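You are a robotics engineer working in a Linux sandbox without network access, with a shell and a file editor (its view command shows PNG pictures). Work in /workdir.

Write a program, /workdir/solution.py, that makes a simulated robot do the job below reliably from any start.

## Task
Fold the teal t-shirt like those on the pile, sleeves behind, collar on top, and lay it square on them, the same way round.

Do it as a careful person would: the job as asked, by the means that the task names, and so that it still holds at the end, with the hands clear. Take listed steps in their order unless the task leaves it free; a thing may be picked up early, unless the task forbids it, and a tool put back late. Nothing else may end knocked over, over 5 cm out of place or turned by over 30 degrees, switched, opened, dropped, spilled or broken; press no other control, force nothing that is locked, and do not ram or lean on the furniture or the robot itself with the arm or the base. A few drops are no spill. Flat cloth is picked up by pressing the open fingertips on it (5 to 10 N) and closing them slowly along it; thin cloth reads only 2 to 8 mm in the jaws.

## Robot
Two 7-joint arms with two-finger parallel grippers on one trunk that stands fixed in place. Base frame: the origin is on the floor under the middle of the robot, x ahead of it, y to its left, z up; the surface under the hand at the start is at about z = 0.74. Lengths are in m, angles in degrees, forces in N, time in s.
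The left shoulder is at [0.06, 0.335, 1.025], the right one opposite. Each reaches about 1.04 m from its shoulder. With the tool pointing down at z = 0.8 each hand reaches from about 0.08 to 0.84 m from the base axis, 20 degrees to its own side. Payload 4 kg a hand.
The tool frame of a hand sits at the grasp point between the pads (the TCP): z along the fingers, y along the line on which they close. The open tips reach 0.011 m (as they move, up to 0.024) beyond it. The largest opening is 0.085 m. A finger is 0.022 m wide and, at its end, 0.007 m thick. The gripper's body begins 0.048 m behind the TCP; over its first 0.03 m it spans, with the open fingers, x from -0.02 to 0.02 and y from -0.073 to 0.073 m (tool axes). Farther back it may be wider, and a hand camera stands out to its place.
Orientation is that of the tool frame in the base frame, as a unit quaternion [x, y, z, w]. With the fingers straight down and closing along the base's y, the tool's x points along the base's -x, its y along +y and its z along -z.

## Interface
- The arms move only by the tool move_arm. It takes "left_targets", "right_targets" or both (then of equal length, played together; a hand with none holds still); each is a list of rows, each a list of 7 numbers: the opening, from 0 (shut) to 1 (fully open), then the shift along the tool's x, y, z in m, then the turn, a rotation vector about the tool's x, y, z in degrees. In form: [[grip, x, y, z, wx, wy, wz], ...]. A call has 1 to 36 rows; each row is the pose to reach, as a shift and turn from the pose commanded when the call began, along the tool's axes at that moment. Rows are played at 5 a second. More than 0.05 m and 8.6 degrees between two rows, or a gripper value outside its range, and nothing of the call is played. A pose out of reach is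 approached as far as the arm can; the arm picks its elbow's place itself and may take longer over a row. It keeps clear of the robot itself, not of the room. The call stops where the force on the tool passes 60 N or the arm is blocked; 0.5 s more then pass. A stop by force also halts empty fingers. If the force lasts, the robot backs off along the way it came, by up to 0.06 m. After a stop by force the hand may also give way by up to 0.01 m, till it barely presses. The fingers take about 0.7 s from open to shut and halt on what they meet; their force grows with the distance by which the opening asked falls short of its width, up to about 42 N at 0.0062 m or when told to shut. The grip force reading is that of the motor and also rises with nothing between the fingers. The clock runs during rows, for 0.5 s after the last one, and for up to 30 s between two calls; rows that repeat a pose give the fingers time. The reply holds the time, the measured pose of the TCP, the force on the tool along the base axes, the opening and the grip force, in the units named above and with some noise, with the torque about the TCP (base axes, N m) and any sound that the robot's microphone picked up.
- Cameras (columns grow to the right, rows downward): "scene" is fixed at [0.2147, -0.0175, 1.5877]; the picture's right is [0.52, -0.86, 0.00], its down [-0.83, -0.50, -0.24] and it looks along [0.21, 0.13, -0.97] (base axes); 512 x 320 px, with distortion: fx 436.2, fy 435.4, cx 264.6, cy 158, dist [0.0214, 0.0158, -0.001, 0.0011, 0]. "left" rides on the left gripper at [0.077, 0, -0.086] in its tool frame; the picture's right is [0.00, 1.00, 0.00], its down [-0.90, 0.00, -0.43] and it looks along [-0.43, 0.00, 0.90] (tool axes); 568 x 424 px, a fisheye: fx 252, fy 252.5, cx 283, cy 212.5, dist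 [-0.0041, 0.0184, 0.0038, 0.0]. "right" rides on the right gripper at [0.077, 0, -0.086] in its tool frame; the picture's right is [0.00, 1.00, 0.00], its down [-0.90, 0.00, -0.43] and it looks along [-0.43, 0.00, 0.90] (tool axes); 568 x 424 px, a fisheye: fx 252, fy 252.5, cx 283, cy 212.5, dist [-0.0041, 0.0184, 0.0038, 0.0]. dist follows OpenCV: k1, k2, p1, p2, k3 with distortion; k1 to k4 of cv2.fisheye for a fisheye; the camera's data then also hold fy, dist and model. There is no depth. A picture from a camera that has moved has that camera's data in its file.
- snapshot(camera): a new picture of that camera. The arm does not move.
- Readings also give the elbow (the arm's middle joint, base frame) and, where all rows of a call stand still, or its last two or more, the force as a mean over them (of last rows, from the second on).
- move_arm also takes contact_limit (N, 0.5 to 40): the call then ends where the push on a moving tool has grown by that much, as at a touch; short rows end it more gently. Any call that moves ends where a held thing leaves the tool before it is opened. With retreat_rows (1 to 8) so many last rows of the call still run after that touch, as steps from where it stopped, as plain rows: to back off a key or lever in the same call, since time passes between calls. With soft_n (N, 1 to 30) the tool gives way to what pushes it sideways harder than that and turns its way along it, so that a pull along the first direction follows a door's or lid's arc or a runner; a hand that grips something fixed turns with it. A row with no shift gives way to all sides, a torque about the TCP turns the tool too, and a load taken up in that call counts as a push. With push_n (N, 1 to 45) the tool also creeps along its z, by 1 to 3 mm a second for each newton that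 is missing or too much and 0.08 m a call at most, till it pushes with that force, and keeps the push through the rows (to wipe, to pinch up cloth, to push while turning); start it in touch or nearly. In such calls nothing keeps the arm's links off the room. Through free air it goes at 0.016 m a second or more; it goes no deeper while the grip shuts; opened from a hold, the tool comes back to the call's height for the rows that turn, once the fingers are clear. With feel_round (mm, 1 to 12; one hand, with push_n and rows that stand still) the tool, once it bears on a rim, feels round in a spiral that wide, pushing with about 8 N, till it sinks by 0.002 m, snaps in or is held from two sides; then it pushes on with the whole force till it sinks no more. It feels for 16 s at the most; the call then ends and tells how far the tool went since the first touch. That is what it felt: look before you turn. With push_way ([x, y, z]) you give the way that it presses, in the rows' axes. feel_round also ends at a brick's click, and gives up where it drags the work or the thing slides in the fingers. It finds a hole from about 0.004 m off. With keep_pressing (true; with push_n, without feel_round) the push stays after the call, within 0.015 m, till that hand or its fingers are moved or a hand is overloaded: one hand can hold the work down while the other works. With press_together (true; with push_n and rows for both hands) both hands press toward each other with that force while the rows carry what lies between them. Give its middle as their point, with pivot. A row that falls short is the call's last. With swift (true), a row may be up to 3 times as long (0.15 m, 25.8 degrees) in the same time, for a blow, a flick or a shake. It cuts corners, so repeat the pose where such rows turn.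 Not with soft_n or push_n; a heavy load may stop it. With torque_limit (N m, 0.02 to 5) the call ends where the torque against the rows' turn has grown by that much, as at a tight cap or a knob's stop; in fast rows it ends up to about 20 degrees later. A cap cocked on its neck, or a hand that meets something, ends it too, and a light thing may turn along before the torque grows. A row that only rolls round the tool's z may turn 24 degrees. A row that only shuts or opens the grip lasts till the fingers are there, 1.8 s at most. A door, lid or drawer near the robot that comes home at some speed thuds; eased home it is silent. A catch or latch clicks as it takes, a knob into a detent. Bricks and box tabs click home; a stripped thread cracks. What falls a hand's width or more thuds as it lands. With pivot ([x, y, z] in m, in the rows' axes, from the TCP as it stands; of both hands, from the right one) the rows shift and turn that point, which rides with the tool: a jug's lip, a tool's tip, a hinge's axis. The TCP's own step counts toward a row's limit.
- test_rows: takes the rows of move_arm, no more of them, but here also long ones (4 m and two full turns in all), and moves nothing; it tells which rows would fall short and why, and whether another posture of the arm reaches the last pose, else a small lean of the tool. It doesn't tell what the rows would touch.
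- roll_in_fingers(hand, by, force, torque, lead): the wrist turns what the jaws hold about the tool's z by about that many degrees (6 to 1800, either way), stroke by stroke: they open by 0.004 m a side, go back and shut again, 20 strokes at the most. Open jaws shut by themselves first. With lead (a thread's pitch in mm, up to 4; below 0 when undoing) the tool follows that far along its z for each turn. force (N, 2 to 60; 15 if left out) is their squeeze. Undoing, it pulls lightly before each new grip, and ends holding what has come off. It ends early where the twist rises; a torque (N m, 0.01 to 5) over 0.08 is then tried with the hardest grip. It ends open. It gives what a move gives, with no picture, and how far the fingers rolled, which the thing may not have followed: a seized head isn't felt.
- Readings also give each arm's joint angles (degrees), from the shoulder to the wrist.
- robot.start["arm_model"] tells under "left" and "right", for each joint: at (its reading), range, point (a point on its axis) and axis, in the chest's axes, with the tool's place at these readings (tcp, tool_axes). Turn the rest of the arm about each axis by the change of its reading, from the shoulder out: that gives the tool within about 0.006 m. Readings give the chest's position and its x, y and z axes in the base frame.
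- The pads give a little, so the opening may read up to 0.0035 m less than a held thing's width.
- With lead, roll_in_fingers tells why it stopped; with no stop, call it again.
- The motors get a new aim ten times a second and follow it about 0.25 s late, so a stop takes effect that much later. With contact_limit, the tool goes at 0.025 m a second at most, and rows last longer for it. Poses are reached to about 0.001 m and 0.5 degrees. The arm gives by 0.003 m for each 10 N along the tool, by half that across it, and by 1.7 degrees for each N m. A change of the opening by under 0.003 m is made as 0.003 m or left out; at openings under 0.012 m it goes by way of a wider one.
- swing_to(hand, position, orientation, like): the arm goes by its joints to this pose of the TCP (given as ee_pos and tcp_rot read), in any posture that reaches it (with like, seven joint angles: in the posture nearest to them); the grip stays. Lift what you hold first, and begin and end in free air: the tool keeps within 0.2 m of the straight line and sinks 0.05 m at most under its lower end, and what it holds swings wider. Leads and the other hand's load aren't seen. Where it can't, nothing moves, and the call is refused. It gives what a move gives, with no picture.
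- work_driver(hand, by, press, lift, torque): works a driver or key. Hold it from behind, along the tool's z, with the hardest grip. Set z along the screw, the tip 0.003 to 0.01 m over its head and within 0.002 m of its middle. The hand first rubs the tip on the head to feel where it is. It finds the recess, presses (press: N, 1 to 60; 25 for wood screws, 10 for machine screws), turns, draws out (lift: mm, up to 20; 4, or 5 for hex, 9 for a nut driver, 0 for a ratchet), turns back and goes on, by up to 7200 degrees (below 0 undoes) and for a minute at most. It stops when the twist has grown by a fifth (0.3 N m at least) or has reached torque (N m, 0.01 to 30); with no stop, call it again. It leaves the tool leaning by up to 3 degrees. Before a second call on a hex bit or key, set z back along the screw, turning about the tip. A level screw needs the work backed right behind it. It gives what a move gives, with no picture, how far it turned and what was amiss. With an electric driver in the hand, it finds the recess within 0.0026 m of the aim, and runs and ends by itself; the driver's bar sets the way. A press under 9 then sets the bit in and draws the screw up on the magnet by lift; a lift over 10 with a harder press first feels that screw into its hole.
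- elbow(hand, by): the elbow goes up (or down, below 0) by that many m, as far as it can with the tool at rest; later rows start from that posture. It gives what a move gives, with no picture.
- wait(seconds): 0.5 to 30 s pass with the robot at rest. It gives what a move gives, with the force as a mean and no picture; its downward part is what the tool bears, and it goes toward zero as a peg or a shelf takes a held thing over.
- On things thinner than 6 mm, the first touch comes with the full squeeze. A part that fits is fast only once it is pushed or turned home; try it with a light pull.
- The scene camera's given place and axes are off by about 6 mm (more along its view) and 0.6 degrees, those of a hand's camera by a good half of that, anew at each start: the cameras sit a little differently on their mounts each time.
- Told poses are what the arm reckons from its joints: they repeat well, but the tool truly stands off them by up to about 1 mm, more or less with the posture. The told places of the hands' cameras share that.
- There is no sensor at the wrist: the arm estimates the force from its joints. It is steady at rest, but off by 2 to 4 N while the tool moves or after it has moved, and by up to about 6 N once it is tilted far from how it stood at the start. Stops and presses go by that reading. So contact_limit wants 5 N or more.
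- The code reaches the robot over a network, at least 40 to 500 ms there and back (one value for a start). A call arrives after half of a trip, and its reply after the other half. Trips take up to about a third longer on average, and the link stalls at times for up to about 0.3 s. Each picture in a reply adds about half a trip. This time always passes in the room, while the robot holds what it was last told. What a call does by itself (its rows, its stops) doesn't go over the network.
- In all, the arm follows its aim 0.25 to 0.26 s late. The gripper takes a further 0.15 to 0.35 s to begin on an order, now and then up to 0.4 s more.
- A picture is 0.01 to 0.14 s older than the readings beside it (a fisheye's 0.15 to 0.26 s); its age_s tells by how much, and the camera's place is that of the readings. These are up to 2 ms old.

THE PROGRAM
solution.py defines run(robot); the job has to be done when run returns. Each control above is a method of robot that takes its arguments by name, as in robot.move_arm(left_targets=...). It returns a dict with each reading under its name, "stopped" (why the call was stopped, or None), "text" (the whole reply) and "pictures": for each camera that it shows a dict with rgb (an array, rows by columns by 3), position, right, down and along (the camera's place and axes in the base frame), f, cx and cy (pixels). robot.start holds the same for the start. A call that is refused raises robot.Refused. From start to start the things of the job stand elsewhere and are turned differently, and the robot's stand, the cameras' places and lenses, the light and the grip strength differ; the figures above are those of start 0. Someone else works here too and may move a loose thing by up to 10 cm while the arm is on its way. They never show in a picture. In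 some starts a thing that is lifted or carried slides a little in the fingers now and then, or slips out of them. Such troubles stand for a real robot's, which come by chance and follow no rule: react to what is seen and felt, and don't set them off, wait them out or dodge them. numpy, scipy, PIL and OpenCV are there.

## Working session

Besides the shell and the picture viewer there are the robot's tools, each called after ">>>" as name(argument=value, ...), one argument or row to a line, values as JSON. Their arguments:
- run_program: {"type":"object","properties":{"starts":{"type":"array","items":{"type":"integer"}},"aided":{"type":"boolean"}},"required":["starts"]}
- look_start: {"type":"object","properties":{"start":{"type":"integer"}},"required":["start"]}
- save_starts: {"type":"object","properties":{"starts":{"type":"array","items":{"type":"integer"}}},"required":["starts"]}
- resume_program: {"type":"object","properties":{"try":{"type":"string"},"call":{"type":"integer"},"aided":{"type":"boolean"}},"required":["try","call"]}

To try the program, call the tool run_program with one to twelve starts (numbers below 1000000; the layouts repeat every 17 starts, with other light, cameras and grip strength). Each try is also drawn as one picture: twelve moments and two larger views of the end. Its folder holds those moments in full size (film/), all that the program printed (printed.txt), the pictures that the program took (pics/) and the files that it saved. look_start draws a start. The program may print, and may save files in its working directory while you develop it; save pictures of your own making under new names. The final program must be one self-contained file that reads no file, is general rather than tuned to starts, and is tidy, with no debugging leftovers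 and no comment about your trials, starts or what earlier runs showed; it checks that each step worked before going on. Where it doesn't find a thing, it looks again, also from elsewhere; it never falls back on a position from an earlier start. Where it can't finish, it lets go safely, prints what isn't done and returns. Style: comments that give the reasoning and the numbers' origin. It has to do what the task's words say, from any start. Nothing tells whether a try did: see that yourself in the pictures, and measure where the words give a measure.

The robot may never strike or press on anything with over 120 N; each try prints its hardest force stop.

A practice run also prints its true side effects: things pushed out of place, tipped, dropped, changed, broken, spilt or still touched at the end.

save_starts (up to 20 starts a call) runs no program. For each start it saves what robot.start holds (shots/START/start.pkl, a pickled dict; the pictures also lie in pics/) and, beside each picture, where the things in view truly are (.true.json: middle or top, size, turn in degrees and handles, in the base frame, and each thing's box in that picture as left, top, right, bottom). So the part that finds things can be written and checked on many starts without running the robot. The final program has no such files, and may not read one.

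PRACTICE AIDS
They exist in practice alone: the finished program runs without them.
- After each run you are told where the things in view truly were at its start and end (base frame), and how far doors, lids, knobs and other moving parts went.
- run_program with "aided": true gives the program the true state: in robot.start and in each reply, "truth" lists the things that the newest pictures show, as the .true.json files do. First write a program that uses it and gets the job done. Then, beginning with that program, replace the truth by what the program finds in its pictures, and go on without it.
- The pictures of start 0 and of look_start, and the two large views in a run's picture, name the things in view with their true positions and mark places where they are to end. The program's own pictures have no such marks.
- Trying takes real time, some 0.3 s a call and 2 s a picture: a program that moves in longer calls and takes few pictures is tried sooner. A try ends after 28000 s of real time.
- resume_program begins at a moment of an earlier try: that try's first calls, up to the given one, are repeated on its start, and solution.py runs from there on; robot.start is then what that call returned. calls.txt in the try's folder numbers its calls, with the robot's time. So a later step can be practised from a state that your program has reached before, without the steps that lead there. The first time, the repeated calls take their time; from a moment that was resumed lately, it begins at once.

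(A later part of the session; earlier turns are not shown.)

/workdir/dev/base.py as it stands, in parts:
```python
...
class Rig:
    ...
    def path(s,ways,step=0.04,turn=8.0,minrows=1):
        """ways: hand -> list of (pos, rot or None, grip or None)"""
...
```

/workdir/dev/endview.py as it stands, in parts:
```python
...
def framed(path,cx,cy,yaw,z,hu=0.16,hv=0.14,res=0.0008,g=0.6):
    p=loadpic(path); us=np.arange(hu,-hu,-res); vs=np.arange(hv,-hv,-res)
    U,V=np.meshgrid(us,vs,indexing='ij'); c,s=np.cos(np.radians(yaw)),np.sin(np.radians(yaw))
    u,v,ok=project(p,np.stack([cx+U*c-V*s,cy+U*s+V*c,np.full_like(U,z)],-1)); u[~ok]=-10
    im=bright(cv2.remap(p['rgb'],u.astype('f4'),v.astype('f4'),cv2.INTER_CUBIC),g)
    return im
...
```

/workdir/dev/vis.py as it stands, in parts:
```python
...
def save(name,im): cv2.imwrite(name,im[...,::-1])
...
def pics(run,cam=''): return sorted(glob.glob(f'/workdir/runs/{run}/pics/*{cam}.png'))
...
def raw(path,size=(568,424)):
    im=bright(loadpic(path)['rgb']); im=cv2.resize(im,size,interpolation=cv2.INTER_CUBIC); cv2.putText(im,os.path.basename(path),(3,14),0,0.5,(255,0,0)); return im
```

View /tmp/a.png

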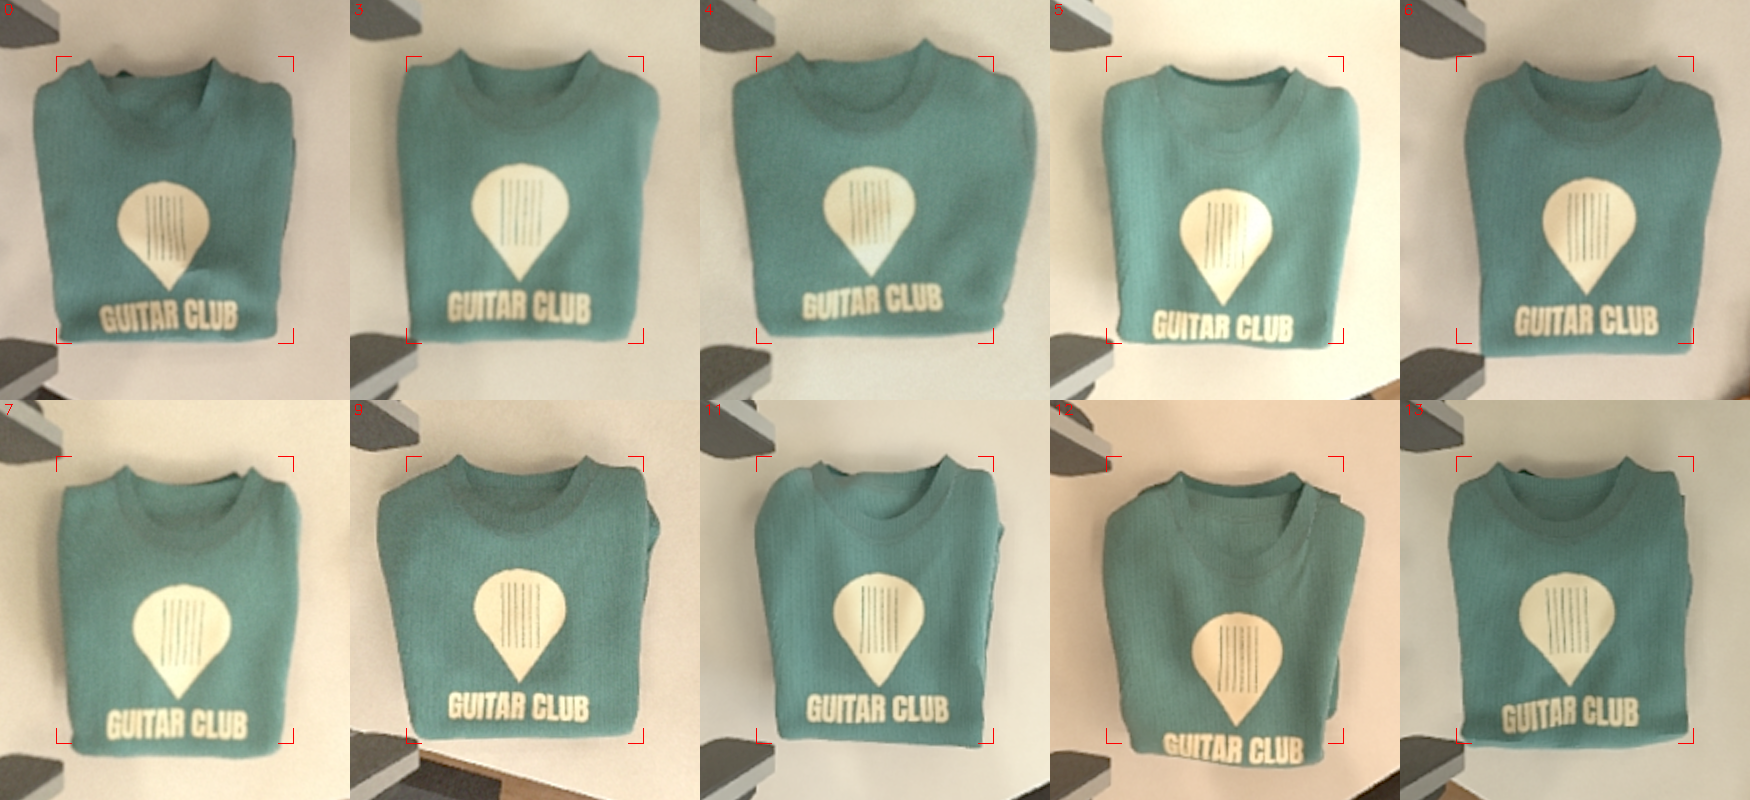

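View /tmp/b.png

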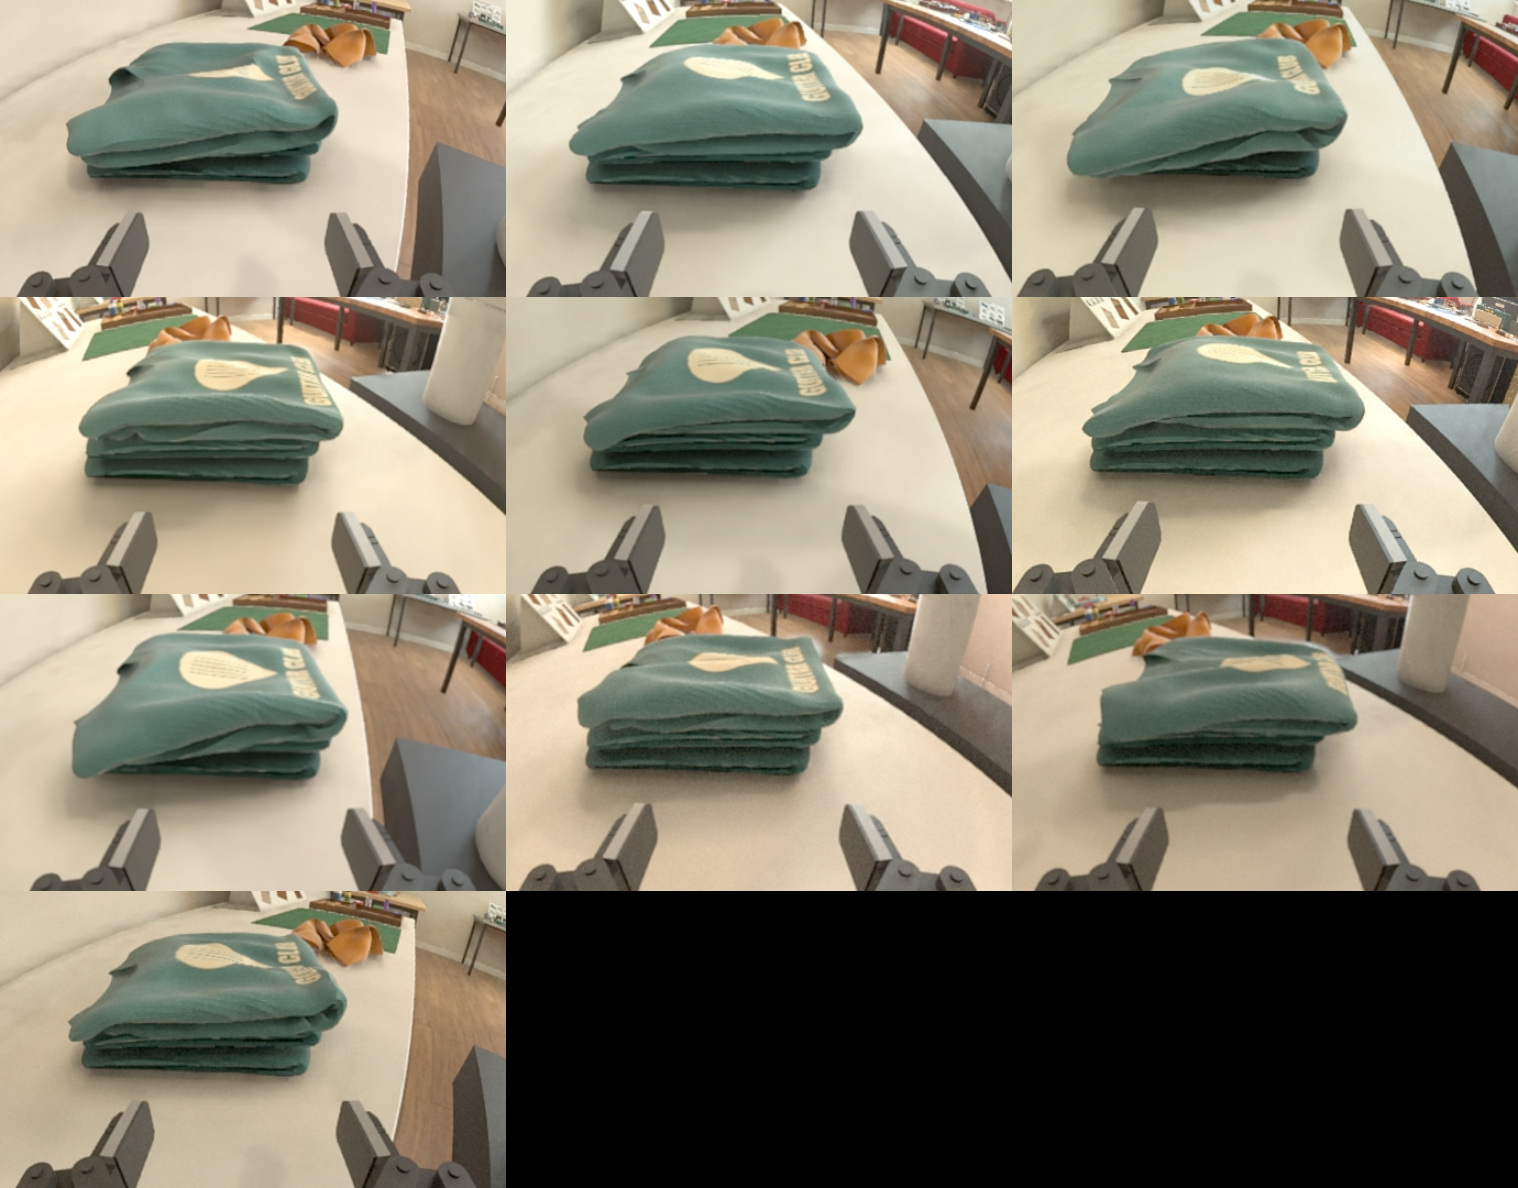

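```bash
cd /workdir; cat dev/kin.py; python3 - <<'EOF'
import pickle,numpy as np,json,glob
for k in range(17):
    s=pickle.load(open(f'shots/{k}/start.pkl','rb'))
    T=json.load(open(glob.glob(f'shots/{k}/pics/*scene*.true.json')[0]))
    T=T if isinstance(T,list) else T.get('things',T)
    print(k,np.round(s['left_joint angles']).astype(int),np.round(s['left_ee_pos'],2),np.round(s['right_joint angles']).astype(int),np.round(s['right_ee_pos'],2),np.round(s['chest position'],3),[(t['name'][:6],np.round(t['centre'][:2],2).tolist()) for t in T if 'centre' in t])
for h in ('left','right'):
    m=s['arm_model'][h]; print(h,m)
EOF
grep -v '^left_\|^right_\|^chest\|joints allow' runs/006_start13/log.txt | cut -c1-230 | tail -n 32
```

```text
import sys; sys.path.insert(0,'/workdir/dev')
from base import *
import json
M=pickle.load(open('/workdir/shots/0/start.pkl','rb'))['arm_model']
def fk(h,q):
    m=M[h]; R=Rot.identity(); t=np.zeros(3); pts=[]; ax=[]
    for a0,p,a,qi in zip(m['at'],m['point'],m['axis'],q):
        P=R.apply(p)+t; A=R.apply(a); A/=np.linalg.norm(A); pts.append(P+[0,0,1.025]); ax.append(A)
        r=Rot.from_rotvec(np.radians(qi-a0)*A); R=r*R; t=r.apply(t-P)+P
    return R.apply(m['tcp'])+t+[0,0,1.025], R*Rot.from_matrix(np.array(m['tool_axes']).T), np.array(pts), np.array(ax)
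def ik(h,p,R,q,swivel=0):
    """swivel: elbow angle outward from straight up, about the shoulder-wrist line"""
    q=np.array(q,float)
    def res(q):
        P,Rr,pts,_=fk(h,q); n=pts[5]-pts[1]; n/=np.linalg.norm(n); e=pts[3]-pts[1]
        side=np.cross([0,0,1],n); side/=np.linalg.norm(side); up=np.cross(n,side)
        return np.r_[P-p,0.3*(Rr*R.inv()).as_rotvec(),0.1*(np.arctan2(SG[h]*e@side,e@up)-np.radians(swivel))]
    from scipy.optimize import least_squares
    r=least_squares(res,q,x_scale=30); return r.x,np.abs(r.fun).max(),fk(h,r.x)[2][3]
if __name__=='__main__':
    np.set_printoptions(precision=2,suppress=True,linewidth=200)
    for k in (14,0,6,4,3,7,12,9):
        t=json.load(open(f'/workdir/shots/{k}/pics/000_right.true.json'))['things'][1]; py=t['yaw']+90
        a=np.radians(py); u=np.array([np.cos(a),np.sin(a)]); v=np.array([-u[1],u[0]])
        Q=lambda a,b,z: np.r_[np.array(t['centre'][:2])+a*u+b*v,z]
        for a,z in ((0.135,1.02),(-0.1,0.8)):
            p=Q(a,0.055,z); d=p-SH['left']; rad=np.degrees(np.arctan2(d[1],d[0]))
            for ln in range(10,70,2):
                R=down(py-90,ln,rad)
                if wristdist('left',p-tip(R),R)<0.70: break
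            print(k,py,a,'lean',ln,*[ (lambda r:(r[0][4:].round(),r[2]))(ik('left',p-tip(R),R,[40,60,0,60,0,50,-140],s)) for s in (0,-40)])
0 [  3  15 -27  88   7  79 149] [0.43 0.17 1.06] [ -9  18 -45  86  13  81 144] [ 0.43 -0.17  1.07] [-0.    -0.     1.025] [('teal t', [0.49, -0.01]), ('folded', [0.41, -0.36]), ('folded', [0.42, -0.35])]
1 [  30   25   53   83  -20   82 -157] [0.51 0.36 1.05] [ 22  23 -16  77   6  80 142] [ 0.45 -0.08  1.05] [-0.     0.     1.025] [('teal t', [0.52, 0.15]), ('folded', [0.5, -0.37]), ('folded', [0.5, -0.37])]
2 [  28   34   44   78  -24   77 -163] [0.57 0.31 0.99] [  0  20 -39  80  13  84 141] [ 0.44 -0.14  1.08] [ 0.    -0.     1.025] [('teal t', [0.51, 0.06]), ('folded', [0.4, -0.44]), ('folded', [0.41, -0.43])]
3 [ -9  23 -32  87  12  73 156] [0.49 0.23 1.02] [-22  33 -62  83  29  81 139] [ 0.5  -0.21  1.03] [ 0.    -0.     1.025] [('teal t', [0.5, 0.02]), ('folded', [0.43, -0.44]), ('folded', [0.44, -0.44])]
4 [ -7  29 -39  83  19  74 146] [0.51 0.19 1.  ] [-10  32 -46  83  24  75 142] [ 0.51 -0.18  1.  ] [-0.     0.     1.025] [('teal t', [0.54, 0.05]), ('folded', [0.44, -0.44]), ('folded', [0.45, -0.42])]
5 [ -6  31 -38  84  20  72 145] [0.51 0.18 0.98] [-25  41 -56  77  33  80 149] [ 0.56 -0.29  0.98] [-0.    -0.     1.025] [('teal t', [0.48, 0.06]), ('folded', [0.42, -0.41]), ('folded', [0.43, -0.4])]
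6 [-12  28 -47  77  20  83 146] [0.51 0.2  1.05] [ -6  34 -45  82  25  73 140] [ 0.52 -0.16  0.98] [ 0.    -0.     1.025] [('teal t', [0.5, -0.01]), ('folded', [0.48, -0.46]), ('folded', [0.48, -0.45])]
7 [-15  29 -44  90  21  69 147] [0.5  0.22 0.98] [-14  32 -50  86  25  74 142] [ 0.5  -0.2   0.99] [-0.     0.     1.025] [('teal t', [0.48, 0.04]), ('folded', [0.41, -0.46]), ('folded', [0.42, -0.46])]
8 [-10  29 -41  85  19  73 147] [0.5 0.2 1. ] [-26  31 -60  88  28  77 142] [ 0.49 -0.24  1.01] [0.    0.    1.025] [('teal t', [0.47, 0.04]), ('folded', [0.44, -0.43]), ('folded', [0.45, -0.42])]
9 [-10  20 -49  85  15  82 140] [0.43 0.16 1.07] [-24  28 -53  90  23  74 148] [ 0.48 -0.25  1.  ] [-0.     0.     1.025] [('teal t', [0.48, 0.05]), ('folded', [0.36, -0.44]), ('folded', [0.37, -0.42])]
10 [-13  17 -27  90   8  74 164] [0.47 0.27 1.03] [ 15  22 -24  80   9  81 142] [ 0.45 -0.1   1.06] [ 0.    -0.     1.025] [('teal t', [0.47, 0.08]), ('folded', [0.51, -0.37]), ('folded', [0.52, -0.37])]
11 [ -8  28 -35  88  16  69 150] [0.5  0.21 0.98] [-30  32 -72  81  31  88 141] [ 0.48 -0.25  1.07] [ 0.    -0.     1.025] [('teal t', [0.51, 0.01]), ('folded', [0.43, -0.36]), ('folded', [0.44, -0.36])]
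12 [ -8  18 -25  82   7  82 163] [0.48 0.25 1.07] [ -6  31 -44  76  21  81 143] [ 0.52 -0.17  1.03] [0.    0.    1.025] [('teal t', [0.5, -0.03]), ('folded', [0.42, -0.38]), ('folded', [0.42, -0.38])]
13 [-41  26 -70  86  24  85 150] [0.46 0.29 1.07] [-10  30 -46  76  22  82 144] [ 0.51 -0.18  1.04] [ 0.    -0.     1.025] [('teal t', [0.53, 0.1]), ('folded', [0.46, -0.33]), ('folded', [0.46, -0.32])]
14 [ -7  20 -28  82  10  80 159] [0.49 0.24 1.06] [  7  19 -29  80   9  84 144] [ 0.44 -0.13  1.08] [-0.     0.     1.025] [('teal t', [0.5, 0.01]), ('folded', [0.45, -0.39]), ('folded', [0.45, -0.39])]
15 [-16  33 -35  80  19  73 160] [0.56 0.29 0.98] [ -7  19 -44  85  13  81 142] [ 0.43 -0.16  1.07] [ 0.    -0.     1.025] [('teal t', [0.52, -0.05]), ('folded', [0.44, -0.35]), ('folded', [0.45, -0.35])]
16 [ -2  28 -32  82  15  74 149] [0.51 0.18 1.  ] [-18  33 -56  85  28  76 140] [ 0.5  -0.21  1.  ] [0.    0.    1.025] [('teal t', [0.5, 0.07]), ('folded', [0.39, -0.36]), ('folded', [0.4, -0.36])]
left {'at': [-1.53, 28.51, -31.68, 81.93, 15.09, 73.87, 148.83], 'range': [[-175.0, 175.0], [-126.0, 126.0], [-175.0, 175.0], [2.0, 145.0], [-175.0, 175.0], [-117.0, 117.0], [-175.0, 175.0]], 'point': [[0.06, 0.33, -0.1284], [0.0599, 0.3354, 0.0], [0.1601, 0.3444, 0.1849], [0.2576, 0.3416, 0.3713], [0.426, 0.2323, 0.3148], [0.5129, 0.1794, 0.2853], [0.5126, 0.1792, 0.1179]], 'axis': [[0.0, 0.0, -1.0], [-0.0268, 0.9996, 0.0], [0.4771, 0.0128, 0.8787], [0.4385, 0.8631, -0.2507], [0.8211, -0.4981, -0.2787], [0.5185, 0.8551, -0.0006], [-0.0011, -0.0001, -1.0]], 'slides': [False, False, False, False, False, False, False], 'tcp': [0.5124, 0.1792, -0.0242], 'tool_axes': [[-1.0, 0.0011, 0.0011], [0.0011, 1.0, -0.0001], [-0.0011, -0.0001, -1.0]]}
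right {'at': [-18.47, 33.42, -56.52, 85.19, 28.14, 76.55, 139.56], 'range': [[-175.0, 175.0], [-126.0, 126.0], [-175.0, 175.0], [2.0, 145.0], [-175.0, 175.0], [-117.0, 117.0], [-175.0, 175.0]], 'point': [[0.06, -0.33, -0.1284], [0.0583, -0.3351, 0.0], [0.1662, -0.3778, 0.1756], [0.273, -0.4098, 0.3541], [0.4246, -0.2741, 0.3085], [0.5031, -0.2074, 0.2839], [0.5029, -0.2072, 0.1164]], 'axis': [[0.0, 0.0, 1.0], [0.3168, 0.9485, 0.0], [-0.5224, 0.1745, -0.8347], [-0.4856, 0.7438, 0.4594], [-0.7423, -0.6284, 0.2327], [-0.646, 0.7634, 0.0007], [0.0005, -0.0005, 1.0]], 'slides': [False, False, False, False, False, False, False], 'tcp': [0.5028, -0.2071, -0.0256], 'tool_axes': [[-1.0, 0.0036, 0.0005], [0.0036, 1.0, 0.0005], [-0.0005, 0.0005, -1.0]]}
  t=55.4 | l [0.718, 0.056, 0.836] F[0.2, -1.2, -1.3] w0.0295 g0.0 q[14, 70, -43, 33, 43, 82, 135] | r [0.326, 0.0, 0.836] F[-0.2, -2.1, -0.6] w0.0295 g0.1 q[23, 39, -41, 107, 34, 47, 106] 
  t=58.1 | l [0.494, 0.179, 1.123] F[-0.2, -0.8, -0.1] w0.0853 g0.0 q[-9, 36, -59, 57, 26, 107, 140] | r [0.494, -0.121, 1.124] F[0.0, -2.2, 0.9] w0.0853 g0.1 q[3, 36, -48, 52, 21, 107, 139] 
STRIP [0.30333379 0.07392154] 8.130692083146613 (np.float64(0.7780037741194451), np.float64(0.8049962859774348)) [0.093 0.091 0.09  0.091 0.09 ] [0.091 0.092 0.093 0.091 0.09 ] [0.184 0.183 0.183 0.182 0.18 ]
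TRUTH strip {'centre': [0.532, 0.108, 0.747], 'top_z': 0.763, 'own_corners': [[0.3, 0.103, 0.742], [0.308, 0.044, 0.741], [0.631, 0.172, 0.745], [0.655, 0.111, 0.751]], 'lies_open': 0.53, 'neck': [0.727, 0.133, 0.742]}
  t=62.9 | l [0.491, 0.263, 0.944] F[-0.4, -2.4, 0.7] w0.0472 g0.0 q[-20, 27, -35, 98, 11, 58, 64] | r [0.494, -0.121, 1.123] F[0.9, -1.4, 1.9] w0.0853 g0.1 q[4, 36, -48, 52, 21, 107, 139] 
  t=76.6 | l [0.491, 0.263, 0.944] F[0.2, -1.8, 1.3] w0.0472 g0.1 q[-20, 27, -35, 98, 11, 58, 64] | r [0.537, -0.058, 0.944] F[0.6, -2.5, -0.6] w0.0853 g0.0 q[17, 37, -16, 76, 4, 66, -114] 
  t=78.8 | l [0.504, 0.175, 0.774] F[0.8, -1.3, 0.9] w0.0472 g0.0 q[0, 45, -25, 103, 22, 34, 46] | r [0.523, 0.03, 0.774] F[0.2, -2.8, -0.3] w0.0472 g0.0 q[28, 53, -13, 78, 7, 48, -122] 
  t=87.7 | l [0.505, 0.173, 0.769] F[-0.2, -2.1, 8.3] w0.0076 g18.0 q[0, 45, -24, 103, 22, 33, 46] | r [0.525, 0.032, 0.769] F[2.5, -1.5, 7.7] w0.0064 g16.4 q[28, 54, -13, 77, 7, 47, -122] 
PINCH [(0.0076, 18.0), (0.0064, 16.4)]
   lean left 21 0
   lean right 21 0
   lean left 21 0
   lean right 21 3
  t=91.2 | l [0.601, 0.194, 1.038] F[-0.3, -1.8, 0.5] w0.0071 g15.8 q[-19, 37, -42, 68, 5, 74, 66] | r [0.622, 0.04, 1.036] F[1.0, -0.5, -0.6] w0.0064 g15.6 q[18, 48, -20, 40, -3, 83, -112] 
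UP [0.0071, 0.0064]
TRUTH up {'centre': [0.607, 0.12, 0.931], 'top_z': 1.039, 'own_corners': [[0.585, 0.145, 0.824], [0.595, 0.058, 0.817], [0.614, 0.161, 0.893], [0.589, 0.112, 0.882]], 'lies_open': 0.11, 'neck': [0.652, 0.128, 0.826]}
   lean left 21 0
   lean right 21 0
  t=96.1 | l [0.528, -0.19, 1.045] F[0.8, -2.5, 1.2] w0.0069 g14.4 q[36, 43, -25, 50, 15, 69, 3] | r [0.611, -0.322, 1.042] F[1.2, -1.3, -1.2] w0.0064 g15.5 q[-17, 48, -26, 42, 1, 104, -61] 
OVER [0.0069, 0.0064]
   lean left 21 0
   lean right 21 0
   lean left 21 0
   lean right 21 0
   lean left 21 0
   lean right 21 0
   lean left 21 0
   lean right 21 0
  t=102.6 | l [0.333, -0.314, 0.833] F[0.1, -1.1, 0.7] w0.0069 g15.1 q[61, 52, -15, 72, 25, 38, -27] | r [0.417, -0.444, 0.828] F[0.7, -1.1, 1.7] w0.0064 g15.7 q[-43, 41, -25, 100, 4, 58, -39] 
  t=105.4 | l [0.328, -0.317, 0.883] F[0.6, -1.6, 1.0] w0.0188 g0.0 q[61, 48, -16, 69, 23, 45, -26] | r [0.412, -0.447, 0.878] F[1.6, -1.0, 0.2] w0.0183 g0.0 q[-45, 36, -27, 99, 3, 65, -39] 
  t=110.0 | l [0.322, -0.196, 0.799] F[-0.3, -0.7, 0.9] w0.0853 g0.0 q[94, 74, 30, 131, -14, -86, -35] | r [0.43, -0.291, 1.005] F[0.8, -2.8, 0.3] w0.0853 g0.0 q[5, 9, -20, 109, 27, 62, -95] 
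TRUTH end {'centre': [0.439, -0.334, 0.797], 'top_z': 0.818, 'own_corners': [[0.497, -0.261, 0.789], [0.55, -0.347, 0.789], [0.459, -0.27, 0.806], [0.48, -0.317, 0.79]], 'lies_open': 0.28, 'neck': [0.533, -0.267, 0.783]}
```

```bash
cd /workdir; ls runs/006_start7/pics | grep png | tr '\n' ' '; cat > /tmp/t.py <<'EOF'
import sys,re; sys.path.insert(0,'/workdir/dev')
from endview import *
ims=[]
for k in (0,6,7,13):
    run=f'006_start{k}'
    L=open(f'/workdir/runs/{run}/log.txt').read()
    cx,cy,yaw=map(float,re.search(r'pile \[\s*(\S+)\s+(\S+?)\s*\] (\S+)',L).groups())
    l=pics(run,'left')[-2]; r=pics(run,'right')[-3]
    ims+= [raw(l,(426,318)),raw(r,(426,318))]+[cv2.resize(framed(p,cx,cy,yaw,0.78,0.2,0.2,0.00125),(318,318)) for p in (l,r)]
save('/tmp/a.png',np.vstack([np.hstack(ims[i:i+4]) for i in range(0,16,4)]))
EOF
python3 /tmp/t.py
```

```text
000_left.png 000_right.png 000_scene.png 002_left.png 003_right.png 013_left.png 015_right.png 025_left.png 026_right.png 027_scene.png 035_right.png 038_left.png 039_right.png 042_right.png 046_right.png 047_left.png 
```

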